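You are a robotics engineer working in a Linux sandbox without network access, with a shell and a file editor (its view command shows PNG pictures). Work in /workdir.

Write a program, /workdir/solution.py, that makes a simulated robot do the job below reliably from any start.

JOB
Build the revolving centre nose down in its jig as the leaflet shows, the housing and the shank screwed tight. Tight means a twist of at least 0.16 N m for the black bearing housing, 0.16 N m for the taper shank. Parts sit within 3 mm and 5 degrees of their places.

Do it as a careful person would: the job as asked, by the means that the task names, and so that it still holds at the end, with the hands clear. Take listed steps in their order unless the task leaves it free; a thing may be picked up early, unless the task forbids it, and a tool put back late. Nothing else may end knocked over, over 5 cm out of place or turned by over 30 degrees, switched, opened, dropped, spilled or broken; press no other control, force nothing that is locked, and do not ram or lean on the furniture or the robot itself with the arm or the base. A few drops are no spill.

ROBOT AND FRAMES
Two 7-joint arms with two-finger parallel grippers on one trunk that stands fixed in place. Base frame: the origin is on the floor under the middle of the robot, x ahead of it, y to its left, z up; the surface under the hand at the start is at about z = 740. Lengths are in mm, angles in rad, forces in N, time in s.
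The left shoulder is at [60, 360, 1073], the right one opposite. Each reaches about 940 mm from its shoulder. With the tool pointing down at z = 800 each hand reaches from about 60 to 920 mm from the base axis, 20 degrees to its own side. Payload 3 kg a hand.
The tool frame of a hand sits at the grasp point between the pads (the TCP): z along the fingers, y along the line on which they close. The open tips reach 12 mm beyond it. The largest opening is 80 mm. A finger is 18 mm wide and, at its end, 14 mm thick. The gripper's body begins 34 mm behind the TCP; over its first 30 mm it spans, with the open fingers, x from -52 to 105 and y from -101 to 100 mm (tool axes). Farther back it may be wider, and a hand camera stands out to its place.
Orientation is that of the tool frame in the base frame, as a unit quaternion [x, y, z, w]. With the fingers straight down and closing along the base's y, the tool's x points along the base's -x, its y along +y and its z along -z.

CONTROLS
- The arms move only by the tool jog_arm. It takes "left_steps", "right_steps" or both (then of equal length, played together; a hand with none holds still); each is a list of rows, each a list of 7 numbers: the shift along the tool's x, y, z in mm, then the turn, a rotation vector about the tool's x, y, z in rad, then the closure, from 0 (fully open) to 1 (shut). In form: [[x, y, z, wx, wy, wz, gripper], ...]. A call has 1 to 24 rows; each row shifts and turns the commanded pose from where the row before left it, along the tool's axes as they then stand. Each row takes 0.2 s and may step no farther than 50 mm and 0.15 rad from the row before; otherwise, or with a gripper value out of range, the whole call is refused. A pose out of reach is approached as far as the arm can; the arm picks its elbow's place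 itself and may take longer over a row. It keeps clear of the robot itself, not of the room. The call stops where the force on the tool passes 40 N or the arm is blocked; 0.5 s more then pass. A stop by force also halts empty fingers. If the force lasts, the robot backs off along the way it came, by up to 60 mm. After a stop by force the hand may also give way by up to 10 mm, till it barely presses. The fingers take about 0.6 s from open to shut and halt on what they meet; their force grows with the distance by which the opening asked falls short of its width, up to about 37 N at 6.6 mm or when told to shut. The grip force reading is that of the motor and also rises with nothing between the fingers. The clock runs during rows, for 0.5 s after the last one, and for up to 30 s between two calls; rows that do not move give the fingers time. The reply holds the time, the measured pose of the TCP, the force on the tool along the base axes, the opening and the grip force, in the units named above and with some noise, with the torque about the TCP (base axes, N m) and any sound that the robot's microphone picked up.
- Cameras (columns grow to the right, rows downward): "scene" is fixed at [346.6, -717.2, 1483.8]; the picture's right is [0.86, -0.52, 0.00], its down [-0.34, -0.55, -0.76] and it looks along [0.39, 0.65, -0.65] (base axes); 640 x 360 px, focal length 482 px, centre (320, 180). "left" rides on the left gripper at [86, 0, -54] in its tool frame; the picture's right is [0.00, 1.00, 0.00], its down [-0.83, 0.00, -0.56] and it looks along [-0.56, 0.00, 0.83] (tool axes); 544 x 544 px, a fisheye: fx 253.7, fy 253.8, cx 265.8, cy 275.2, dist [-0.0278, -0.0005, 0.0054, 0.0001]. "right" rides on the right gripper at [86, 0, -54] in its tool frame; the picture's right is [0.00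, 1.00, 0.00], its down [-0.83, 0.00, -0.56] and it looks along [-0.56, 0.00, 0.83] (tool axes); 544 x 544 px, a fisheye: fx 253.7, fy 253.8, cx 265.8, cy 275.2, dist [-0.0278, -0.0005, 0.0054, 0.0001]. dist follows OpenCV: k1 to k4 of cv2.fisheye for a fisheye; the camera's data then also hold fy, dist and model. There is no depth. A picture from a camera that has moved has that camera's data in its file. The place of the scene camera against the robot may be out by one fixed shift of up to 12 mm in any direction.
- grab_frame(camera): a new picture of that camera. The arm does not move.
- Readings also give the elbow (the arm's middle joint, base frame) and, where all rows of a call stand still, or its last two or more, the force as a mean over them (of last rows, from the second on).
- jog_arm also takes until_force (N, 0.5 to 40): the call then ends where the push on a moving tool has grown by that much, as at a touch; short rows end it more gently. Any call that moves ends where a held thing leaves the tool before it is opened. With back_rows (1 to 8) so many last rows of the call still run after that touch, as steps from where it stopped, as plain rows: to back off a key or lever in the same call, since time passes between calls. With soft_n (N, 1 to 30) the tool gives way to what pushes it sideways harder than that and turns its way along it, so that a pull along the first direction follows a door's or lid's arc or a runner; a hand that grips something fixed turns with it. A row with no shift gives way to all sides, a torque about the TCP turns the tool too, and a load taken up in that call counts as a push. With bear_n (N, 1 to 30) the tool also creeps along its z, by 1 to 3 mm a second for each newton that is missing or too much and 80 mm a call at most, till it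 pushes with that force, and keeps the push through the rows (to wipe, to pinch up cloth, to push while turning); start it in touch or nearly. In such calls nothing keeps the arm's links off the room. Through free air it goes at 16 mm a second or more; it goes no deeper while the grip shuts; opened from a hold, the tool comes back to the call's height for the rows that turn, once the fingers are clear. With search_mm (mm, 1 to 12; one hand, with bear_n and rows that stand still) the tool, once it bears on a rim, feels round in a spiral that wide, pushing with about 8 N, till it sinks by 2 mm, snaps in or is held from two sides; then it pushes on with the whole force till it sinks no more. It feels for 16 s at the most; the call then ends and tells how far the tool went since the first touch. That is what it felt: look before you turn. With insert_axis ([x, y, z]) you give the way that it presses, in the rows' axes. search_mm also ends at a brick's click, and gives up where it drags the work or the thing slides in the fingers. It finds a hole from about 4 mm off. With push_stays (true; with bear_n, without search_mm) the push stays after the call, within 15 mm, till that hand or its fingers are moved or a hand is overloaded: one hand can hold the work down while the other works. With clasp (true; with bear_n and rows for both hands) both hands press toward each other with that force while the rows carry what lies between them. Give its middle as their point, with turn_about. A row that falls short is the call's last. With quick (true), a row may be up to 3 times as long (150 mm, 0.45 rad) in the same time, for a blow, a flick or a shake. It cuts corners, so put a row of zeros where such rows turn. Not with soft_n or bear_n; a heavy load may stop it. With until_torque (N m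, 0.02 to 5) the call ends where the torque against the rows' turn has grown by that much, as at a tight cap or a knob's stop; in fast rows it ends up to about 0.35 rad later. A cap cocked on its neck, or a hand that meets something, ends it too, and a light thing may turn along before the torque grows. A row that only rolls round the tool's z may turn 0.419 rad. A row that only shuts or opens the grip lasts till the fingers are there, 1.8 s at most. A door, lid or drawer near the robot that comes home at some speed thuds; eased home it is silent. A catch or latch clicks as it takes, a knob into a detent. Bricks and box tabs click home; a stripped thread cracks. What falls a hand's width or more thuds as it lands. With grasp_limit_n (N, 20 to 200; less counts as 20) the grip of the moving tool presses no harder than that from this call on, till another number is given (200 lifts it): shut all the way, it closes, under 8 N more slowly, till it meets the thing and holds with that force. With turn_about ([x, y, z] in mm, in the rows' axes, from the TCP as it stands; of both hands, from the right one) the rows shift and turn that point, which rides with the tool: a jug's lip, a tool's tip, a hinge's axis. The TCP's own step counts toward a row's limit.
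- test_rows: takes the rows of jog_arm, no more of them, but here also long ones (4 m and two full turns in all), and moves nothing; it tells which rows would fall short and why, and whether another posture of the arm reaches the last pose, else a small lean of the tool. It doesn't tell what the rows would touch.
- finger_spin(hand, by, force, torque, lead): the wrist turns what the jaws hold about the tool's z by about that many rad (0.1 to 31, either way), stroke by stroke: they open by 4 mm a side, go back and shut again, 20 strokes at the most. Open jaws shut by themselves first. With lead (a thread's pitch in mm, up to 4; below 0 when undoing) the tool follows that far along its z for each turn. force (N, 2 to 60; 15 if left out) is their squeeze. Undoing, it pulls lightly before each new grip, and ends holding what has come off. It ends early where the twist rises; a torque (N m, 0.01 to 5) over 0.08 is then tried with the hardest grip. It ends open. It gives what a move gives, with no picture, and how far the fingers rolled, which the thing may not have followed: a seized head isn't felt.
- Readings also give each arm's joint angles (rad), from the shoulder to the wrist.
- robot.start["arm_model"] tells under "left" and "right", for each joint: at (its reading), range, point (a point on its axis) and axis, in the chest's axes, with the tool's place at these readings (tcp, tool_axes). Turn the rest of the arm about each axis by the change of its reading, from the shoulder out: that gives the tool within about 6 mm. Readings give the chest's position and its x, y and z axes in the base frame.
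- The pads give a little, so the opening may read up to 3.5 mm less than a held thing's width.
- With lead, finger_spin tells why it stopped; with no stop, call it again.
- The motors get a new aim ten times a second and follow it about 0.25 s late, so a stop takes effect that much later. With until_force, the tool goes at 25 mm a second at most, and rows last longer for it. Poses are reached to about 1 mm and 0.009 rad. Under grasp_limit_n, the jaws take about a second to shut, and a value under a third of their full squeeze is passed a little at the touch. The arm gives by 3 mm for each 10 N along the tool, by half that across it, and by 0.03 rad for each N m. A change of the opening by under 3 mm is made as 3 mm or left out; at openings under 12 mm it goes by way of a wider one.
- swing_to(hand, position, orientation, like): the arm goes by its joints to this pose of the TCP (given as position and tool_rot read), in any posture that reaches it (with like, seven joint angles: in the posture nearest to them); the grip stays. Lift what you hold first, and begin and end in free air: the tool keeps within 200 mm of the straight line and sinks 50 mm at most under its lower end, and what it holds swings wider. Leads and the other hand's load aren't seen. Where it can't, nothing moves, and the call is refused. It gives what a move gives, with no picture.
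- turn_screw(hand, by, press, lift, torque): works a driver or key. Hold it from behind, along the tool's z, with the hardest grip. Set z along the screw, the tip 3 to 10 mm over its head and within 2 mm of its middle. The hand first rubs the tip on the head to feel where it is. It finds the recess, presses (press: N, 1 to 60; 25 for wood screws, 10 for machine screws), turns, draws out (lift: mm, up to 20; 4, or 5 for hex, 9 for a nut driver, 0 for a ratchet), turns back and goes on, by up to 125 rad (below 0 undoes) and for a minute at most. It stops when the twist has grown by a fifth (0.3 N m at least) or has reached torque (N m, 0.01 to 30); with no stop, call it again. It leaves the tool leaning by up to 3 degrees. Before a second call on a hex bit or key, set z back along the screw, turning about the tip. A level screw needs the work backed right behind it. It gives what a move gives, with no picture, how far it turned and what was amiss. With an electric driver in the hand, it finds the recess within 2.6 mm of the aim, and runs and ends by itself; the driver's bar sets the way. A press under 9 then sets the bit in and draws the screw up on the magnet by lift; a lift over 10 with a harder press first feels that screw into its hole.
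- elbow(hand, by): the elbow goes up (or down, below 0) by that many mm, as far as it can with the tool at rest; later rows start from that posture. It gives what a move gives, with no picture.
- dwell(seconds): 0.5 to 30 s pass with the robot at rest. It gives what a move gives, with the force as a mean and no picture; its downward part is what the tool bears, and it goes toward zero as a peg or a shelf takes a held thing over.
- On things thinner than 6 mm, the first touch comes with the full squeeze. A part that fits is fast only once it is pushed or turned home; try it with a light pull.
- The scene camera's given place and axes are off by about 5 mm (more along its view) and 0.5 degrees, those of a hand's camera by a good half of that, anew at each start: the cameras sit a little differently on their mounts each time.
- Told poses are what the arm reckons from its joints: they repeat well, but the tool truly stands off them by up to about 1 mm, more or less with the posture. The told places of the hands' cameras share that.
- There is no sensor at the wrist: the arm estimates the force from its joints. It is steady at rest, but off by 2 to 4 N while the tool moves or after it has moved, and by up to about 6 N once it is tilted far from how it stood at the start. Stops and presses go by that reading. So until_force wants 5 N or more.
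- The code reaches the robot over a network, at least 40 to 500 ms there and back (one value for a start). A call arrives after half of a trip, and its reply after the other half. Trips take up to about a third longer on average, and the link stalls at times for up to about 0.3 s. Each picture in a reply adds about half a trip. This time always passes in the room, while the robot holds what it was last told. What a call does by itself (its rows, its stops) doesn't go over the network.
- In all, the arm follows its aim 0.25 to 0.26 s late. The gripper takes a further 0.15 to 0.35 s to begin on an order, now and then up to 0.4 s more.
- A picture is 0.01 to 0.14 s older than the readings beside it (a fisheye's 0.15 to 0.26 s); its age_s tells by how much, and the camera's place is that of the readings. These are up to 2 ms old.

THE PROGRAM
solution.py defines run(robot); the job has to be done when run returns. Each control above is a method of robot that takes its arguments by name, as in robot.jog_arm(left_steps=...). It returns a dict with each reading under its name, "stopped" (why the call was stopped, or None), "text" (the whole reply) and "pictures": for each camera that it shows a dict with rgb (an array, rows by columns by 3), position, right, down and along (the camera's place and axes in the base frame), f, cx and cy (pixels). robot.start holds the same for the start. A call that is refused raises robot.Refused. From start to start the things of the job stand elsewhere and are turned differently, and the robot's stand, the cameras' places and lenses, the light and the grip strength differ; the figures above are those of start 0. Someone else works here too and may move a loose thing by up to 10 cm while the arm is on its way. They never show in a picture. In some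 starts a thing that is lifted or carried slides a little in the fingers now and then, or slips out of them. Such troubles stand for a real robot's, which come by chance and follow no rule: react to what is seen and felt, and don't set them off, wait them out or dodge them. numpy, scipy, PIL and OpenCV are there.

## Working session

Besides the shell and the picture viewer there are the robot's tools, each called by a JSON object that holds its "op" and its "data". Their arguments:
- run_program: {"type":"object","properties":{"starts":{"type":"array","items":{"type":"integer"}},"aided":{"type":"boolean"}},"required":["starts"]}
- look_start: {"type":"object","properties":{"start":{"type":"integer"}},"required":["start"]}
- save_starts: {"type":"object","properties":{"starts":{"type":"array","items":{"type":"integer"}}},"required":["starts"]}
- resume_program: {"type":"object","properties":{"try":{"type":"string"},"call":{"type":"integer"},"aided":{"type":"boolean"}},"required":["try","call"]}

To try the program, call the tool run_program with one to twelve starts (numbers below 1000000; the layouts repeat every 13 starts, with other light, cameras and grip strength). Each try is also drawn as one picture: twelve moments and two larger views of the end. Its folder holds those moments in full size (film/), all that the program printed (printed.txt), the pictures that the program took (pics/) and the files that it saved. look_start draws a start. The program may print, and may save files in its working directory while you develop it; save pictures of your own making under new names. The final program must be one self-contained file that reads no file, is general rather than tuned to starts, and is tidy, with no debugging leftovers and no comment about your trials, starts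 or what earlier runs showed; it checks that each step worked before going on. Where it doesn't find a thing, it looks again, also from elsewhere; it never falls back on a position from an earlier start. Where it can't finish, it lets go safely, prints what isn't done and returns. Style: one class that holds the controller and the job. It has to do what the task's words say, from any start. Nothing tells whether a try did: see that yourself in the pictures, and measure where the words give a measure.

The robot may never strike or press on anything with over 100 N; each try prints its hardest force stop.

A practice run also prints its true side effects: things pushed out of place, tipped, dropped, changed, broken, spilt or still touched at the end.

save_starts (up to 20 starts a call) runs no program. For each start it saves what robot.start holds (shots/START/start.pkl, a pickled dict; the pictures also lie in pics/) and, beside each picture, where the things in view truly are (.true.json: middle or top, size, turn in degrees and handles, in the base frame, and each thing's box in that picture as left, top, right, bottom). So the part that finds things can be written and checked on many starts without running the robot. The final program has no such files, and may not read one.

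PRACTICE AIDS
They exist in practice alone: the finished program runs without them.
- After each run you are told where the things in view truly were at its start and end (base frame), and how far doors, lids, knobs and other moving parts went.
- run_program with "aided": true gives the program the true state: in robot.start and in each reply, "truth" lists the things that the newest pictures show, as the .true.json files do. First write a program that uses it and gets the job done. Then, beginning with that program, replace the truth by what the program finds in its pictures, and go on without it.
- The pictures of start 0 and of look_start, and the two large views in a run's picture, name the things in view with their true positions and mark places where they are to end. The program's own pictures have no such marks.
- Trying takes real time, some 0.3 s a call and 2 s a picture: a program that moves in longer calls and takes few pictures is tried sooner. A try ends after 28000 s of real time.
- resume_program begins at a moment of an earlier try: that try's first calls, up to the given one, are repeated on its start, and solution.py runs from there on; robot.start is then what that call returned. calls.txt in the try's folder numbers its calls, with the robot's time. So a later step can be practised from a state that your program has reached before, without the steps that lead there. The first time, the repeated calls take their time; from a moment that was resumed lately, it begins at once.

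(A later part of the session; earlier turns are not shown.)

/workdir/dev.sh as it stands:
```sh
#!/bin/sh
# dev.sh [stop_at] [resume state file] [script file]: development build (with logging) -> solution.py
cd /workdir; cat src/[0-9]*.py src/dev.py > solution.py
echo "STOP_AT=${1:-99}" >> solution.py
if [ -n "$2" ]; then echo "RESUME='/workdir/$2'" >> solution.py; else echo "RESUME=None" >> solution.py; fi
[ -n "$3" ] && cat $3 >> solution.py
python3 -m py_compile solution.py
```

```bash
cd /workdir && cat src/50_plan.py
```

```text
    # ------------------------------------------------------------------ planning

    @staticmethod
    def stands(pose):
        return pose[2, 2] > 0.7

    def floor_under(self, thing):
        """The height below which the fingertips must not go next to a thing."""
        lowest = self.apply(thing.pose, self.skins[thing.kind])[:, 2].min()
        return BENCH + 8 * (self.over_rack(self.middle(thing.kind, thing.pose), 4) and lowest > BENCH + 4)

    @staticmethod
    def way_out(tools):
        """The steepest way up along which the open fingers leave what is between them."""
        way = Z - tools[..., 2, 1, None] * tools[..., :3, 1]
        return way / norm(way, axis=-1, keepdims=True)

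    def grasps(self, thing):
        """All ways to take a thing: tool poses, widths between the fingers and costs."""
        kind, pose, short = thing.kind, thing.pose, self.length(thing.kind) < 30
        angles = np.array(list(product(range(0, 360, 10 if self.stands(pose) else 4), range(-180, 180, 5))))
        turns = pose[:3, :3] @ Rotation.from_euler("ZY", angles, degrees=True).as_matrix() @ DOWN
        families = []
        for height, width, cost, *sides in GRIPS[kind]:
            fitting = np.isin(angles[:, 0] % 180, sides) if sides else slice(None)
            families.append((turns[fitting], height, 8 if short else 3, width, cost))
        if kind == "housing":
            across = turns[angles[:, 1] == 90]
            families += [(across @ self.turn(Z * side * np.pi / 2), 35.5, 21.5, 71, 1.5) for side in (-1, 1)]
        lowest = self.floor_under(thing) + np.clip(self.length(kind) / 4 - 1.7, -0.7, 1.5)
        tools, widths, costs = [], [], []
        for axes, height, depth, width, cost in families:
            axes = axes[(axes[:, 2, 2] < -0.45) & (abs(axes[:, 2, 1]) < 0.62)]
            contact = np.outer(-np.clip(18 * axes[:, 2, 0], -5, 5) * short, X) + depth * Z
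            family = np.tile(np.eye(4), (len(axes), 1, 1))
            family[:, :3, :3] = axes
            family[:, :3, 3] = self.apply(pose, height * Z) - np.einsum("nij,nj->ni", axes, contact)
            corners = self.hand_boxes(width + FINGER_ROOM)[:2, :, None] * axes[:, 2]
            sunk = lowest - corners.min(1).sum(2).min(0) - family[:, 2, 3]
            lift = np.maximum(sunk, 0) / self.way_out(family)[:, 2]
            family[:, :3, 3] += lift[:, None] * self.way_out(family)
            good = lift < (3.6 if short else 6)
            tools += list(family[good])
            widths += [width] * good.sum()
            costs += list((cost + 2 * abs(axes[:, 2, 1]) + 0.03 * lift)[good])
        return SimpleNamespace(tools=np.reshape(tools, (-1, 4, 4)), widths=np.array(widths), costs=np.array(costs), clear={})

    def can_take(self, hand, thing, pick, width):
        """Whether the hand gets to a grasp and away again without touching anything."""
        x, _, z = self.apply(inv(pick) @ thing.pose, self.skins[thing.kind]).T
        way = [self.moved(pick, up * self.way_out(pick)) for up in (0, 20, HOVER)]
        return not (((z < -32) & (abs(x) < 23)).any() or self.collides(
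            hand, way, width + FINGER_ROOM, 1.5, thing, floor=self.floor_under(thing) + 0.3))

    @staticmethod
    def cheapest(costs):
        """The indices of all finite costs, the lowest first."""
        return zip(*np.unravel_index(np.argsort(costs, axis=None)[:np.isfinite(costs).sum()], costs.shape))

    def plans(self, thing, grasps, goal, drop=28.0, host=None):
        """Ways to carry a thing to a goal pose that it enters from drop mm above, the easiest first.

        The host is the thing that takes it there, if it isn't the bench. The goal's turn about its own axis is
        free, except for the flats of the nose ring in the jig.
        """
        final = host is self.host()
        keyed = final and thing.kind == "nose ring"
        goals = np.array([goal @ self.frame(axes=self.turn(Z * spin))
                          for spin in np.radians(np.arange(0, 360, 180 if keyed else 10))])
        picks, costs = grasps.tools, grasps.costs.copy()
        if keyed:
            costs[grasps.widths != GRIPS["nose ring"][0][1]] = np.inf
        if final and thing.kind in THREADS:
            costs[picks[:, :3, 2] @ thing.pose[:3, 2] > -0.999] = np.inf
        places = goals[None] @ (inv(thing.pose) @ picks)[:, None]
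        above = self.frame(drop * Z)
        # The camera sees a held ring best from above and a long part best from its side.
        sight = places[..., 2, 0] * (-1.0 if self.length(thing.kind) < 30 else 0.6)
        totals = np.array([(costs + self.strain(hand, picks))[:, None] + np.maximum(sight, 0)
                           + np.maximum(self.strain(hand, places), self.strain(hand, above @ places)) for hand in HANDS])
        tried = 0
        for h, i, j in self.cheapest(totals):
            hand, place, width = HANDS[h], places[i, j], grasps.widths[i]
            if (hand, i) not in grasps.clear:
                grasps.clear[hand, i] = self.can_take(hand, thing, picks[i], width)
            if grasps.clear[hand, i]:
                if not self.collides(hand, [self.frame(4 * Z) @ place, above @ place], width + FINGER_ROOM, 1.0, thing):
                    yield SimpleNamespace(hand=hand, pick=picks[i], place=place, goal=goals[j], width=width, drop=drop,
                                          host=host, final=final, cost=totals[h, i, j])
                tried += 1
                if tried > 1500:
                    return

    def room_map(self, thing):
        """How far each cell of the map is from all other things."""
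        taken = np.any([self.footprint(other, 0) for other in self.things if other is not thing], 0)
        return MAP_STEP * cv2.distanceTransform((~taken).astype(np.uint8), cv2.DIST_L2, 5)

    def free_spots(self, thing):
        """Clear places on the bench, away from its edge and in good reach, the best first."""
        room, wish = self.room_map(thing), (685, np.clip(thing.pose[1, 3], -300, -20), BENCH)
        merit = np.minimum(room, 90) - norm((MAP - wish) * (0.7, 0.2, 0), axis=-1)
        merit[(room < self.length(thing.kind) / 2 + 30) | (abs(MAP[..., 0] - 675) > 65)] = -np.inf
        for _ in range(6):
            peak = np.unravel_index(merit.argmax(), merit.shape)
            if np.isfinite(merit[peak]):
                yield MAP[peak]
            merit[norm(MAP - MAP[peak], axis=-1) < 70] = -np.inf

    def standing_up(self, thing, grasps):
        """Plans that stand the housing on the bench or the shank in the block, ready to be taken from above."""
        if thing.kind == "housing":
            for spot in islice(self.free_spots(thing), 3):
                yield from self.plans(thing, grasps, self.frame((*spot[:2], BENCH)))
        elif thing.kind == "shank":
            block = self.thing("block")
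            yield from self.plans(thing, grasps, block.pose @ self.frame(SHANK_HOLE), 10 + APPROACH, block)

    def onward(self, thing, grasps):
        """Plans that bring a part to its seat, or that first stand it up if it has to be screwed in."""
        if thing.kind in THREADS and not self.stands(thing.pose):
            return self.standing_up(thing, grasps)
        drop = self.length(self.host().kind) - SEATS[self.done] + APPROACH
        return self.plans(thing, grasps, self.seat(), drop, self.host())

    def relays(self, thing, grasps):
        """Plans that lay a part down on a clear place, turned so that it is easier to take on from there.

        A ring that can't be laid flat in one go is let down on one side of its rim, or else stood on edge.
        """
        kind, spots = thing.kind, list(self.free_spots(thing))
        if self.length(kind) < 30:
            attitudes = [(0, 0)] + [(tilt, skew) for tilt in (35, 93) for skew in (90, -90)
                                    if np.cos(np.radians(tilt + 30)) > thing.pose[2, 2]]
        elif kind == "housing" and self.stands(thing.pose):
            attitudes = [(0, 0)]
        else:
            attitudes = [(RESTS[kind][0][0], skew) for skew in (-100, 100, -130, 130, -70, 70, 180, -35, 35, 0)]
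        doubtful = []
        for (tilt, skew), spot in product(attitudes, spots):
            x, y, _ = self.arms[HANDS[0]].shoulder - spot
            goal = self.rest_pose(kind, spot, (tilt, 0), np.arctan2(y, x) + np.radians(skew))
            goal[2, 3] += BENCH - self.apply(goal, self.skins[kind])[:, 2].min()
            plans = list(islice(self.plans(thing, grasps, goal), 3))
            if plans and self.length(kind) > 30 and not self.leads_on(thing, goal):
                doubtful += plans
            else:
                yield from plans
        yield from doubtful

    def drags(self, thing):
        """Ways to draw a ring out of a tight spot by the corner of one finger in its bore: hand, pose and shift."""
        middle, relief = self.middle(thing.kind, thing.pose), self.relief(thing)
        mouth = middle + abs(thing.pose[2, 2]) * self.length(thing.kind) / 2 * Z
        leans = (-44, -30, -19, -10, 10, 19, 30, 44)
        turns = Rotation.from_euler("ZYX", list(product(range(0, 360, 10), leans, leans)), degrees=True).as_matrix() @ DOWN
        tools = np.array([self.frame(mouth + axes @ (np.sign(axes[2]) * FINGER_CORNER), axes) for axes in turns])
        costs = np.array([self.strain(hand, tools) - 10 * abs(turns[:, 2, :2]).min(1) for hand in HANDS])

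        def clear(hand, tool, shifts):
            way = np.array([self.moved(tool, shift) for shift in shifts])
            return self.strain(hand, way).max() < np.inf and not self.collides(hand, way, OPEN, 1.5, thing, floor=mouth[2] + 3)

        starts = ((HANDS[h], tools[i]) for h, i in self.cheapest(costs))
        starts = list(islice((start for start in starts if clear(*start, (0 * Z, 20 * Z))), 60))
        shifts = np.array([far * self.turn(Z * angle) @ X for far in (30, 60) for angle in np.radians(range(0, 360, 15))])
        merits = (np.minimum(self.read_map(self.room_map(thing), middle + shifts[None])[0], 80)
                  - 0.4 * abs(middle[0] + shifts[:, 0] - 700))
        rim = self.apply(thing.pose, self.skins[thing.kind] * (0.8, 0.8, 1))
        for shift in shifts[np.argsort(-merits)]:
            stages = np.outer(np.linspace(0, 1, 7), shift)
            ground = self.read_map(relief, rim + stages[:, None]).max(1)
            if ground.max() < ground[0] + 1:
                yield from ((*start, shift) for start in starts if clear(*start, stages))

    def leads_on(self, thing, pose):
        """Whether the next part could easily be taken on from this pose."""
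        future, laid = copy(self), self.finding(thing.kind, pose)
        future.forget(thing)
        best = islice(future.onward(laid, future.grasps(laid)), 1)
        return thing.kind != ORDER[self.done] or any(plan.cost < EASY_LYING - 1.5 for plan in best)

    def moves(self, thing):
        """Plans for a part: straight on where that is easy, else by way of a better place on the bench."""
        grasps = self.grasps(thing)
        easy = (EASY_STANDING if self.stands(thing.pose) else EASY_LYING) + 5 * thing.relays
        yield from islice(takewhile(lambda plan: plan.cost < easy, self.onward(thing, grasps)), 300)
        yield from self.relays(thing, grasps)
        yield from islice(self.onward(thing, grasps), 300)

    def host(self):
        return self.thing("work") or self.thing("jig")

    def seat(self):
        """The pose in which the next part belongs."""
        return self.host().pose @ self.frame(SEATS[self.done] * Z)

    def add_to_work(self, thing):
        """Make the next part one with the assembly."""
        seat = SEATS[self.done]
        solids = [{key: value if key == "flats" else [(h + seat, r) for h, r in value] for key, value in solid.items()}
                  for solid in SHAPES[ORDER[self.done]]]
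        self.forget(thing)
        if not self.done:
            self.things.append(self.finding("work", self.host().pose))
        self.shapes = {**self.shapes, "work": (self.shapes["work"] if self.done else []) + solids}
        self.skins = {**self.skins, "work": self.skin("work")}
        self.done += 1

    def hemmed_in(self):
        """The parts that the growing assembly would keep the hand from."""
        future, parts = copy(self), []
        for kind in ORDER[self.done:]:
            thing = future.thing(kind)
            if thing and norm(self.middle(kind, thing.pose) - self.host().pose[:3, 3]) < 220:
                parts += [] if next(future.moves(thing), None) else [thing]
            future.add_to_work(thing)
            future.skins["work"] *= (1.3, 1.3, 1.06)
        return parts
```

```bash
cd /workdir && cat src/60_job.py
```

```text
    # ------------------------------------------------------------------ looking

    def overview(self):
        """Pictures of the whole bench, each time from other places."""
        ahead, height, sides = SURVEYS[self.surveys % len(SURVEYS)]
        self.surveys += 1
        views = []
        for hand, row in zip(HANDS, sides):
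            self.set_gap(hand, OPEN)
            for y in row:
                self.travel(hand, self.frame((ahead, y, BENCH + height), DOWN))
                views.append(self.look(hand))
            if self.mount[hand] is self.told_mount[hand]:
                self.calibrate(views[-len(row):])
        return views

    def survey(self):
        """Find the fixtures and all loose parts, looking again from elsewhere as long as any is missing."""
        self.things = [thing for thing in self.things if thing.kind not in ORDER]
        self.urgent = []
        for _ in SURVEYS:
            views = self.overview()
            colours, free = self.take_stock(views)
            if all(map(self.thing, FIXTURES)):
                for kind in self.missing().elements():
                    self.follow_up(islice(self.leads(views, colours, free, kind), 3))
            if not self.missing():
                break
        self.astray = {kind: spot for kind, spot in self.astray.items() if kind in self.missing()}

    def follow_up(self, leads):
        """Look closely at the places where a part may be, and keep the one that bears it out best."""
        borne_out = []
        for lead in leads:
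            viewpoint, least = self.viewpoint(lead), LEAST_LIKENESS[lead.kind]
            lead.score = self.locate(self.two_views(*viewpoint), lead) if viewpoint else 0
            if lead.score > 1.3 * least:
                borne_out.append(lead)
            if lead.score > CONVINCING * least:
                break
        self.things += sorted(borne_out, key=lambda lead: lead.score)[-1:]

    def viewpoint(self, thing):
        """A hand and a tool pose from which its camera has a close, clear view of a thing, or None."""
        middle, blockers = self.middle(thing.kind, thing.pose), self.blockers(thing)
        turns = Rotation.from_euler("ZY", list(product(range(0, 360, 30), range(-40, 41, 20))), degrees=True)
        poses = np.array([self.frame(middle - far * axes[:, 2], axes)
                          for far in (65, 95, 135) for axes in turns.as_matrix() @ DOWN])
        costs = np.array([self.strain(hand, poses) + norm(poses[:, :3, 3] - middle, axis=1) / 30 for hand in HANDS])
        for h, i in self.cheapest(costs):
            eye = (poses[i] @ self.mount[HANDS[h]])[:3, 3]
            hidden = (self.hidden(self.shapes[kind], self.unapply(pose, [middle]), self.unapply(pose, eye))[0]
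                      for kind, pose in blockers)
            if not any(hidden) and not self.collides(HANDS[h], [poses[i]], OPEN, 12):
                return HANDS[h], poses[i]
        return None

    def two_views(self, hand, pose):
        """A picture from beside a tool pose and one from the pose itself, where the hand stays."""
        level = np.cross(pose[:3, 1], Z) / norm(np.cross(pose[:3, 1], Z))
        besides = (self.moved(pose, self.turn(Z * angle) @ level * 70 + rise * Z)
                   for rise in (0, 30, 70) for angle in np.radians([0, 45, -45, 90, -90, 135, -135, 180]))
        clear = (b for b in besides if self.strain(hand, b) < np.inf and not self.collides(hand, [b], self.gap(hand), 12))
        views = []
        for stop in (*islice(clear, 1), pose):
            self.travel(hand, stop)
            views.append(self.look(hand))
        return views

    def blockers(self, thing):
        """The things that may hide some of this one."""
        middle = self.middle(thing.kind, thing.pose)
        return [(other.kind, other.pose) for other in self.things if other is not thing and other.kind != "leaflet"
                and norm(self.apply(other.pose, self.skins[other.kind]) - middle, axis=1).min() < 90]

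    def upright_over(self, point):
        """The hand that reaches a point best with its fingers straight down, and that tool pose."""
        pose = self.frame(point, DOWN)
        return max(HANDS, key=lambda hand: self.posture(hand, pose).slack), pose

    def measure(self, fixture):
        """Measure a fixture's place from close by."""
        hand, pose = self.upright_over(self.apply(fixture.pose, (self.length(fixture.kind) + 60) * Z))
        self.set_gap(hand, OPEN, wait=False)
        views = self.two_views(hand, pose)
        fixture.pose, score = self.search(views, fixture.kind, [fixture.pose], self.grid([X, Y], 8, 0.75), UPRIGHT)
        if score < LEAST_LIKENESS[fixture.kind]:
            self.forget(fixture)
            raise RuntimeError(f"the {fixture.kind} is not where it was seen")
        fixture.measured = True

    def check_nose_ring(self):
        """Without the spindle the nose ring can slide in the jig; if it has, it counts as a loose part again."""
        work = self.host()
        hand, pose = self.upright_over(self.apply(work.pose, 160 * Z))
        self.set_gap(hand, OPEN, wait=False)
        _, score = self.search(self.two_views(hand, pose), "work", [work.pose], self.grid([X, Y], 5, 0.75),
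                               blockers=[("jig", work.pose)])
        if score < LEAST_LIKENESS["nose ring"]:
            self.forget(work)
            self.done, self.astray["nose ring"] = 0, work.pose[:3, 3]
            raise RuntimeError("the nose ring has left its place")

    def locate(self, views, thing):
        """Correct a part's pose by close pictures. Returns how well they bear it out."""
        kind, spot, blockers = thing.kind, self.middle(thing.kind, thing.pose), self.blockers(thing)
        if thing.tumbled:
            views = [self.unexplained(view, thing) for view in views]
        poses = self.rest_poses(kind, spot) + [thing.pose] * (not thing.tumbled)
        pose, _ = self.search(views, kind, poses, self.grid([X, Y], 22, 1.1), blockers=blockers, tries=4)
        freedom = LEANING if 0.7 < pose[2, 2] < 0.99 else UPRIGHT
        fits = [self.search(views, kind, [pose], self.grid([X, Y], 3, 0.5), freedom, blockers)]
        if thing.tumbled:
            unusual = (self.search_tumbled(views, kind, spot, self.relief(thing), 1.2, blockers),
                       self.search(views, kind, [thing.pose], self.grid([X, Y, Z], 4, 0.8), FREE, blockers))
            fits += [fit for fit in unusual if fit[1] > 1.12 * fits[0][1]]
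        thing.pose, score = max(fits, key=lambda fit: fit[1])
        return score

    def inspect(self, thing, plan):
        """Measure a part's pose from close by: from just above the planned grasp if there is one."""
        viewpoint = (plan.hand, self.moved(plan.pick, HOVER * self.way_out(plan.pick))) if plan else self.viewpoint(thing)
        if viewpoint:
            self.set_gap(viewpoint[0], plan.width + FINGER_ROOM if plan else OPEN, wait=False)
        least = max(LEAST_LIKENESS[thing.kind], 0.55 * thing.score)
        if not viewpoint or self.locate(self.two_views(*viewpoint), thing) < least:
            self.lose(thing, thing.pose)
            raise RuntimeError(f"the {thing.kind} is not where it was seen")

    def check_hold(self, view):
        """See whether the held part has slid down or swung between the fingers, and if so, how it sits now."""
        held, tool = self.held[view.hand], view.tool
        kind, expected, closing = held.thing.kind, tool @ held.grip, tool[:3, 1]
        downs = -np.array([self.way_out(tool), tool[:3, :3] @ held.up])
        swings = np.radians(np.arange(-24, 25, 3)) if abs(held.grip[2, 2]) < 0.99 else np.zeros(1)
        freedom = np.vstack([np.hstack([downs, 0 * downs]), np.r_[0, 0, 0, closing * swings.max() / 40]])
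        pose, score = self.search([view], kind, [expected], self.grid(downs, 1, 0.5), freedom)
        swung = [self.moved(expected, turn=closing * angle, about=self.apply(tool, 5 * Z)) for angle in swings]
        other, better = self.search([view], kind, swung, self.grid(downs, 6, 0.7) + 5 * downs.sum(0), freedom)
        if better > score + 0.08:
            pose, score = other, better
        ends = np.outer((0, 1), Z * self.length(kind))
        if score > LEAST_LIKENESS[kind] and norm(self.apply(pose, ends) - self.apply(expected, ends), axis=1).max() > 2:
            held.grip = inv(tool) @ pose

    def aim(self, plan):
        """Look at the held part and at its goal. Returns the tool pose that brings the one into the other.

        One picture doesn't tell well enough how a small ring sits. If it has slid, it only goes on deeper.
        """
        view, host, held = self.look(plan.hand), plan.host, self.held[plan.hand]
        if self.length(held.thing.kind) > 20:
            self.check_hold(view)
        if host and host.kind == "work" and self.done > 1:
            pose, score = self.search([view], "work", [host.pose], self.grid([X, Y], 4, 0.5), ON_BENCH[:2],
                                      [("jig", host.pose), (held.thing.kind, view.tool @ held.grip)])
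            if score > 0.3:
                plan.goal = pose @ self.frame(SEATS[self.done] * Z, pose[:3, :3].T @ plan.goal[:3, :3])
        return plan.goal @ inv(held.grip)

    # ------------------------------------------------------------------ handling

    def choose(self, plans):
        """The first of these plans that the arm's joints allow, or None."""
        refused = []
        for plan in plans:
            turns = np.array([plan.pick[:3, :3], plan.place[:3, :3]])
            if not any(hand == plan.hand and abs(turns - other).max() < 0.2 for hand, other in refused):
                above = self.frame(plan.drop * Z) @ plan.place
                if self.can_reach(plan.hand, [self.frame(HOVER * Z) @ plan.pick, plan.pick, above, plan.place]):
                    return plan
                refused.append((plan.hand, turns))
        return None

    def holds(self, hand):
        held = self.held[hand]
        return bool(held) and -3.8 < self.gap(hand) - held.width < 2.5

    def pick(self, thing, plan):
        """Take a part and lift it."""
        hand, out = plan.hand, self.way_out(plan.pick)
        self.set_gap(hand, plan.width + FINGER_ROOM, wait=False)
        self.travel(hand, self.moved(plan.pick, HOVER * out))
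        self.go(hand, plan.pick, 5, until_force=8)
        if self.miss(hand, plan.pick) > 3.5:
            self.lose(thing, thing.pose)
            raise RuntimeError(f"the fingers met something on their way to the {thing.kind}")
        self.set_gap(hand, 0)
        tool = self.tool(hand)
        grip = inv(tool) @ thing.pose
        middle = self.middle(thing.kind, grip)
        centred = self.moved(grip, -middle[1] * Y, np.cross(Y, grip[:3, 2]) * grip[1, 2], middle)
        self.held[hand] = SimpleNamespace(thing=thing, grip=centred, width=plan.width, up=out @ tool[:3, :3])
        if not self.holds(hand):
            self.held[hand] = None
            self.lose(thing, thing.pose)
            raise RuntimeError(f"the fingers did not close on the {thing.kind}")
        in_host = norm((thing.pose - plan.goal)[:2, 3]) < 10
        if self.shift(hand, max(HOVER, plan.drop * in_host) * out) or not self.holds(hand):
            raise RuntimeError(f"the {thing.kind} did not come up with the hand")

    def sink(self, hand, height, force):
        """Lower the tool toward a height till it meets this force. Returns how far above that height it is then."""
        self.shift(hand, (height - 4 - force / STIFFNESS - self.tool(hand)[2, 3]) * Z, 5, until_force=force)
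        return self.tool(hand)[2, 3] - height

    def lower(self, thing, plan):
        """Set the held part on or into its goal, far enough to let go, feeling for the way in if it meets a rim."""
        hand, entered = plan.hand, plan.drop - APPROACH - 3.5
        safe = SAFE_HEIGHTS.get(thing.kind, entered) if plan.final else 4 if plan.host else APPROACH
        for width in (4, 5, 7):
            place = self.aim(plan)
            self.go(hand, self.frame((plan.drop - 8) * Z) @ place, 5)
            height = self.sink(hand, place[2, 3], 7) if self.holds(hand) else 0
            for _ in range(2):
                if safe < height < entered and self.holds(hand):
                    height = self.sink(hand, place[2, 3], 14)
                if height > safe and plan.host and self.holds(hand):
                    self.follow(hand, [], rest=2, bear_n=9, search_mm=width, insert_axis=(-place[2, :3]).tolist())
                    before, height = height, self.sink(hand, place[2, 3], 7) if self.holds(hand) else 0
                    if height > before - 2:
                        break
            if height <= safe or not self.holds(hand):
                return
            self.shift(hand, (plan.drop - height) * Z, rest=2)
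        raise RuntimeError(f"the {thing.kind} does not go down into its place")

    def let_go(self, hand, rise=HOVER):
        """Open the fingers a little and bring them up and away."""
        held = self.held[hand]
        self.set_gap(hand, max(held.width + FINGER_ROOM if held else 0, self.gap(hand) + 4))
        self.held[hand] = None
        self.shift(hand, max(rise, HOVER) * self.way_out(self.tool(hand)))

    def put(self, thing, plan):
        """Carry the held part to its goal and leave it there. Returns whether it was screwed tight."""
        hand = plan.hand
        self.travel(hand, self.frame(plan.drop * Z) @ plan.place)
        if self.holds(hand):
            self.lower(thing, plan)
        over_seat = plan.final and norm((self.tool(hand) - plan.place)[:2, 3]) < 30
        if not self.holds(hand) and not over_seat:
            raise RuntimeError(f"the {thing.kind} has slipped out of the fingers")
        tight = plan.final and thing.kind in THREADS and self.holds(hand) and self.screw(hand, thing.kind)
        thing.pose, thing.tumbled = plan.goal, self.length(thing.kind) < 30 and plan.goal[2, 2] < 0.99
        thing.relays += 1
        self.let_go(hand, plan.drop)
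        return tight

    def roll(self, hand, angle, **options):
        return self.go(hand, self.tool(hand) @ self.frame(axes=self.turn(angle * Z)), **options)

    def screw(self, hand, kind):
        """Turn the part between the fingers down its thread. Returns whether it then withstands the test torque."""
        torque, test = THREADS[kind]
        for _ in range(5):
            self.call("finger_spin", hand=hand, by=31, force=20, torque=torque, lead=PITCH)
            gap = self.gap(hand)
            for _ in range(2):
                self.roll(hand, -0.5 * (self.posture(hand, self.tool(hand)).roll > 0))
                self.set_gap(hand, 0)
                tight = "torque" in (self.roll(hand, 0.2, turn=0.02, until_torque=test) or "")
                self.set_gap(hand, gap)
                if not tight:
                    break
            else:
                return True
        return False

    def screw_again(self, thing, plan, height):
        """Take hold of a part that stands on its thread, undo it a little and screw it down anew."""
        hand, grasp = plan.hand, self.frame(height * Z) @ plan.place
        self.set_gap(hand, plan.width + 2 * FINGER_ROOM, wait=False)
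        self.travel(hand, self.frame(HOVER * Z) @ grasp)
        self.go(hand, grasp, 5, until_force=8)
        self.call("finger_spin", hand=hand, by=-6, force=30, torque=1, lead=-PITCH)
        self.set_gap(hand, 0)
        self.sink(hand, plan.place[2, 3], 10)
        tight = self.screw(hand, thing.kind)
        self.let_go(hand)
        return tight

    def press(self, kind, force, turn):
        """Push the next part down with the fingertips. Returns how far above its seat it stays."""
        top = self.apply(self.seat(), (self.length(kind) + FINGERTIP) * Z)
        clear = BENCH + self.length(self.host().kind) + self.length(kind) + FINGERTIP + 15
        hand, above = self.upright_over((*top[:2], clear))
        above = self.moved(above, turn=turn * Z)
        self.set_gap(hand, PRESS_GAPS.get(kind, 19), wait=False)
        self.travel(hand, above)
        height = self.sink(hand, top[2], force)
        self.go(hand, above)
        return height

    def check_seat(self, thing, plan, tight):
        """Feel whether the part is home, and bring it home if it isn't."""
        kind, first = thing.kind, 28 if thing.kind in PUSH_FITS else 12
        for force, turn in ((first, 0), (28, 1), (34, -1), (37, 0)):
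            height = self.press(kind, force, turn)
            if height < -SEAT_TOLERANCE:
                self.lose(thing, self.seat())
                raise RuntimeError(f"the {kind} is not in its place")
            if height < SEAT_TOLERANCE and (tight or kind not in THREADS):
                return
            thing.pose = self.frame(height * Z) @ plan.goal
            if kind in THREADS:
                tight = self.screw_again(thing, plan, height)
        thing.tumbled, self.beyond_help = True, self.done > 1
        raise RuntimeError(f"the {kind} does not go home")

    def recover(self):
        """After a mishap: lay down what a hand still holds, and bring the hands up clear of everything."""
        for hand, held in self.held.items():
            if held and self.gap(hand) > 8:
                self.follow(hand, [], rest=3)
            if held and self.gap(hand) > 8 and self.closure[hand] == 1:
                self.lay_down(hand)
            if held:
                self.lose(held.thing, self.tool(hand))
            if held or self.tool(hand)[2, 3] < BENCH + 200:
                self.let_go(hand)

    def lay_down(self, hand):
        """Lower the held part till it rests: on a clear place if there is a way to one, else where it is."""
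        held, tool = self.held[hand], self.tool(hand)
        held.thing.pose = tool @ held.grip
        grasp = SimpleNamespace(tools=tool[None], widths=np.array([held.width]), costs=np.zeros(1),
                                clear={(other, 0): other == hand for other in HANDS})
        plan = self.choose(chain(self.relays(held.thing, grasp), self.standing_up(held.thing, grasp)))
        way = plan and self.route(hand, tool, self.frame(HOVER * Z) @ plan.place)
        if way:
            self.follow(hand, way, rest=2)
        self.sink(hand, BENCH + 2 * FINGERTIP - 4, 7)
        if way and plan.host:
            self.follow(hand, [], rest=2, bear_n=9, search_mm=6, insert_axis=(-plan.place[2, :3]).tolist())

    # ------------------------------------------------------------------ the job

    def drag(self, thing):
        """Draw a ring that the fingers can't get round to a place with more room. Returns whether there was a way."""
        for hand, tool, shift in self.drags(thing) if self.length(thing.kind) < 30 else ():
            if self.can_reach(hand, [self.moved(tool, 20 * Z), tool, self.moved(tool, shift)]):
                self.set_gap(hand, OPEN, wait=False)
                self.travel(hand, self.moved(tool, 20 * Z))
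                self.sink(hand, tool[2, 3], 6)
                self.shift(hand, shift, 5, until_force=15)
                thing.pose, thing.tumbled = self.moved(thing.pose, (self.tool(hand) - tool)[:3, 3] * (1, 1, 0)), True
                self.shift(hand, 25 * Z)
                return True
        return False

    def take(self, thing, options):
        """Look closely at a part and pick it up for the best of its plans. Returns that plan."""
        self.inspect(thing, next(options(thing), None))
        for cramped in (False, True):
            self.cramped = cramped
            plan = self.choose(options(thing))
            if plan:
                self.pick(thing, plan)
                return plan
        if not self.drag(thing):
            self.lose(thing, thing.pose)
        raise RuntimeError(f"there is no way to take the {thing.kind} from where it lay")

    def advance(self):
        """Do the next step toward seating the next part."""
        self.cramped = False
        if self.done == 1:
            self.check_nose_ring()
        needed = (*FIXTURES, ORDER[self.done])
        if not all(map(self.thing, needed)):
            self.survey()
            if not all(map(self.thing, needed)):
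                self.beyond_help = self.fruitless
                self.fruitless = True
                raise RuntimeError("not found: " + ", ".join(self.missing()))
            self.urgent, self.fruitless = self.hemmed_in(), False
        for fixture in map(self.thing, ("jig", "block") if ORDER[self.done] == "shank" else ("jig",)):
            if not fixture.measured:
                self.measure(fixture)
        if self.urgent:
            thing = self.urgent.pop(0)
            self.put(thing, self.take(thing, lambda part: self.relays(part, self.grasps(part))))
            return
        thing = self.thing(ORDER[self.done])
        plan = self.take(thing, self.moves)
        tight = self.put(thing, plan)
        if plan.final:
            self.check_seat(thing, plan, tight)
            self.add_to_work(thing)

    @staticmethod
    def attempt(step, *arguments):
        """Do a step and tell what went wrong, if anything did. Returns whether it worked."""
        try:
            step(*arguments)
        except Exception as trouble:
            print("trouble:", trouble)
            return False
        return True

    def run(self):
        steps = Counter()
        while self.done < len(ORDER) and steps[self.done] < STEPS_PER_PART and not self.beyond_help:
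            steps[self.done] += 1
            if not self.attempt(self.advance):
                self.attempt(self.recover)
        for hand in HANDS:
            self.attempt(self.travel, hand, self.home(hand))
        if self.done < len(ORDER):
            print("not fitted:", ", ".join(ORDER[self.done:]))
        else:
            print("the centre is built; the housing and the shank are tight")


def run(robot):
    CentreBuilder(robot).run()
```

```bash
cd /workdir && cat src/dev.py; ls runs
```

```text
# ---- development wrapper (never part of the final file)
import pickle, time, traceback, os
np.set_printoptions(precision=2, suppress=True, linewidth=200)
NAMES={'bronze nose ring':'nose ring','pointed spindle':'spindle','large ball bearing':'large bearing','bronze spacer':'spacer','black thrust washer':'washer','ball cage':'cage','small ball bearing':'small bearing','black bearing housing':'housing','taper shank':'shank'}
def tilt(T): return np.degrees(np.arccos(np.clip(abs(T[2,2]),0,1)))
def draw(v,view,kind,T,S=200,half=None,txt='',blockers=()):
    P,uv,n=v.edges_in(view,kind,T,3.5,blockers)
    if not len(uv): return np.zeros((S,S,3),np.uint8)
    c=(uv.max(0)+uv.min(0))/2; half=half or (uv.max(0)-uv.min(0)).max()/2*1.3+6; s=S/2/half
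    A=np.array([[s,0,S/2-s*c[0]],[0,s,S/2-s*c[1]]])
    im=cv2.warpAffine(np.ascontiguousarray(np.asarray(view.lens['rgb'])[...,::-1]),A,(S,S),flags=cv2.INTER_CUBIC); im=(255*np.clip(im/200.,0,1)**.7).astype(np.uint8)
    for p in uv@A[:,:2].T+A[:,2]: cv2.circle(im,tuple((p*16).astype(int).tolist()),8,(255,255,0),-1,cv2.LINE_AA,4)
    cv2.putText(im,txt,(2,12),0,.4,(0,255,255),1)
    return im
class Stop(BaseException): pass
class Dev(CentreBuilder):
    def __init__(s,robot,resume=None):
        s.n=0; s.arm_log=[]; s.logf=open('log.txt','w'); s.shots=[]; s.crops=[]; s.depth=0; s.truth=None; s.stop_at=99; s.quiet=False
        if resume:
            d=pickle.load(open(resume,'rb')); s.robot=robot; s.__dict__.update(d); s.state.update(robot.start); s.shapes={**s.shapes,**SHAPES}; s.skins={k:s.skin(k) for k in s.shapes}
        else: super().__init__(robot)
    def log(s,*a): print(*a,file=s.logf,flush=True)
    def dump(s):
        d={k:v for k,v in s.__dict__.items() if k not in('robot','logf','shots','crops','skins','arm_log','stop_at','depth')}
        d['state']={k:v for k,v in s.state.items() if k!='pictures' and not k.startswith('stopped in')}
        pickle.dump(d,open(f'state{s.n}.pkl','wb')); s.log(f'## state{s.n} done={s.done}')
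    def call(s,control,**k):
        s.n+=1; r=super().call(control,**k); h=k.get('hand') or ('left' if 'left_steps' in k else 'right')
        o={a:(np.round(b,2).tolist() if not isinstance(b,str) else b) for a,b in k.items() if not a.endswith('steps') and a!='hand'}
        extra=[l for l in r['text'].splitlines() if not l.startswith(('left_','right_','t:','chest','left joints','right joints','stopped in','stops so far'))]
        s.log('   ',s.n,h[0].upper(),control if control!='jog_arm' else len(k[h+'_steps']),o or '',f"t{r['t']:.0f}",r[h+'_position'],f'{tilt(s.tool(h)):.0f}d F',r[h+'_force'],'gap',r[h+'_finger_gap'],r[h+'_grip_force'],'STOP '+str(r['stopped']).replace('the force on the tool changed by as much as was asked','TOUCH').split('; the commanded')[0].replace('stopped in ','').replace(' (right hand)','').replace(' (left hand)','') if r['stopped'] else '',f"Tz {r[h+'_ft_torque'][2]}" if 'until_torque' in k else '',' / '.join(extra)[:200])
        A=s.posture(h,s.tool(h)); s.arm_log.append((s.n,h,r[h+'_joint angles'],r[h+'_elbow'],tilt(s.tool(h)),A.slack,A.twist,np.pi-A.bend,A.roll+s.arms[h].mid_roll))
        return r
    def look(s,hand):
        s.n+=1; r=s.robot.grab_frame(camera=hand); w=s.make_view(hand,r['pictures'][hand]); w.n=s.n; s.truth=r.get('truth') or s.truth
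        s.shots.append(dict(n=s.n,hand=hand,picture=r['pictures'][hand],gap=s.gap(hand),truth=r.get('truth'),done=s.done)); s.log('   ',s.n,'look',hand); return w
    def true(s,kind,c):
        ts=[t for t in s.truth or [] if NAMES.get(t['name'])==kind]
        if not ts: return ''
        t=min(ts,key=lambda t:norm(t['centre']-c)); return f"true {t['centre']} tilt {t['tilt']} yaw {t['yaw']}"
    def take_stock(s,*a,**k):
        s.quiet=True; r=super().take_stock(*a,**k); s.quiet=False
        s.log('stock',' '.join(f'{t.kind[:5]}{s.middle(t.kind,t.pose).round().astype(int)}{t.score:.2f}' for t in s.things),'missing',list(s.missing())); return r
    def leads(s,*a):
        t=time.time(); s.quiet=True; L=list(super().leads(*a)); s.quiet=False
        s.log('  !! leads',a[-1],f'{time.time()-t:.0f}s',' '.join(f'{s.middle(t.kind,t.pose).round().astype(int)}{tilt(t.pose):.0f}d {t.score:.2f}' for t in L[:4])); return iter(L)
    def attempt(s,step,*a):
        try: step(*a)
        except Exception as e:
            s.quiet=False; m=str(e)[:110] if isinstance(e,RuntimeError) else traceback.format_exc()[-700:]; print(f'[{s.n} d{s.done}]',m); s.log('  !! trouble',m); return False
        return True
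    def search(s,views,kind,poses,*a,**k):
        P,sc=super().search(views,kind,poses,*a,**k)
        if not s.quiet:
            c=s.middle(kind,P); s.log(f'  fit#{len(s.crops)}',kind,c,'d',c-s.middle(kind,poses[0]),f'tilt {tilt(P):.1f} score {sc:.2f}',s.true(kind,c))
            s.crops.append(draw(s,views[-1],kind,P,txt=f'#{len(s.crops)} c{getattr(views[-1],"n",0)} {sc:.2f}'))
        return P,sc
    def can_reach(s,hand,stops):
        s.n+=1; r=super().can_reach(hand,stops)
        if not r: s.log('  !! test_rows refused',hand,[round(tilt(T)) for T in stops],s.posture(hand,np.array(stops)).slack,s.posture(hand,np.array(stops)).roll)
        return r
    def check_hold(s,view):
        h=s.held[view.hand]; g=h.grip; s.log('  <expect',s.middle(h.thing.kind,view.tool@g)); super().check_hold(view)
        if h.grip is not g: s.log('  !! grip changed',s.middle(h.thing.kind,h.grip)-s.middle(h.thing.kind,g),np.degrees(Rotation.from_matrix(h.grip[:3,:3]@g[:3,:3].T).as_rotvec()))
    def choose(s,*a,**k):
        t=time.time(); p=super().choose(*a,**k)
        s.log('  plan',f'{time.time()-t:.1f}s',p and f'{p.hand} {tilt(p.pick):.0f}>{tilt(p.place):.0f} w{p.width} cost {p.cost:.1f} final {p.final}')
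        return p
    def advance(s):
        s.dump()
        if s.done>=s.stop_at: raise Stop()
        return super().advance()
    def finish(s):
        pickle.dump(dict(shots=s.shots,mount=s.mount,told=s.told_mount,things=s.things),open('shots.pkl','wb'))
        pickle.dump(s.arm_log,open('arm.pkl','wb'))
        for k in range(0,len(s.crops),24):
            ims=s.crops[k:k+24]; ims+=[ims[0]*0]*(-len(ims)%6)
            cv2.imwrite(f'fits{k//24}.png',np.vstack([np.hstack(ims[i:i+6]) for i in range(0,len(ims),6)]))
def wrap(name):
    def f(s,*a,**k):
        s.log(' >',name); r=getattr(CentreBuilder,name)(s,*a,**k)
        if isinstance(r,(bool,float,np.bool_,str)): s.log(' <',name,r)
        return r
    setattr(Dev,name,f)
for name in ('survey','inspect','pick','put','check_seat','screw','press','lower','let_go','aim','recover','lay_down','screw_again','follow_up'):
    if hasattr(CentreBuilder,name): wrap(name)
def run(robot):
    v=Dev(robot,RESUME); v.stop_at=STOP_AT; t=time.time()
    try: (globals().get('script') or Dev.run)(v)
    except Stop: pass
    except Exception: print(traceback.format_exc()[-900:])
    v.finish(); print(f'done {v.done} calls {v.n} real {time.time()-t:.0f}s')
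002_start1
003_start0
004_start0
005_start1
005_start10
005_start11
005_start12
005_start2
005_start3
005_start4
005_start5
005_start6
005_start7
005_start8
005_start9
006_start7
007_start7
008_start7
009_start7
010_start7
011_start7
012_start7
013_start0
013_start1
013_start2
014_start2
015_start2
016_start12
016_start2
016_start3
016_start5
017_start1
017_start12
017_start3
017_start4
017_start6
017_start7
018_start10
018_start11
018_start13
018_start15
018_start18
018_start19
018_start8
018_start9
019_start11
019_start15
019_start18
019_start19
019_start20
019_start25
019_start8
019_start9
```

```bash
cd /workdir && cp -r src tmp/src_v3 && ./dev.sh && tail -3 solution.py && cat tmp/lg.sh tmp/ed.py tmp/pl.sh && df -h /workdir | tail -1
```

```text
    v.finish(); print(f'done {v.done} calls {v.n} real {time.time()-t:.0f}s')
STOP_AT=99
RESUME=None
#!/bin/sh
# lg.sh run [from] [to]: the telling lines of a dev log
grep -E "fit#|plan|\{|##|<|STOP|!!" /workdir/runs/$1/log.txt | sed -n "${2:-1},${3:-999}p" | sed "s/'until_force'/uf/; s/, 'insert_axis'[^}]*//; s/the [a-z]* tool went since the first touch/went/; s/  */ /g; s/'//g" | cut -c1-${W:-170}
import re
def sub(f,a,b,n=1):
    import glob
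    p=glob.glob(f'/workdir/src/{f}*.py')[0]; s=open(p).read(); assert a in s,(p,a); open(p,'w').write(s.replace(a,b) if n==0 else s.replace(a,b,n))
def method(f,name,new):
    "replace (or delete) a whole method"
    import glob
    p=glob.glob(f'/workdir/src/{f}*.py')[0]; s=open(p).read()
    m=re.search(r'(    @staticmethod\n)?    def '+name+r'\(.*?\n\n(?=    def |    @|    # ---|\ndef |\Z)',s,re.S); assert m,name
    open(p,'w').write(s[:m.start()]+(new.strip('\n')+'\n\n' if new else '')+s[m.end():])
export OMP_NUM_THREADS=1; python3 plan.py 1 2 3 4 5 6 > p1.txt &  python3 plan.py 7 8 9 10 11 12 > p2.txt; wait; cat p1.txt p2.txt | python3 -c "
import sys,re
for l in sys.stdin:
    P=l.strip().split('|'); print('|'.join(p for i,p in enumerate(P) if i in(0,2,9,10) or 'NO' in p or re.search(r'h1[1-9]\d',p)).replace(' R0>0',' ^'))"
/dev/vda        252G  6.1G   76G   8% /
```

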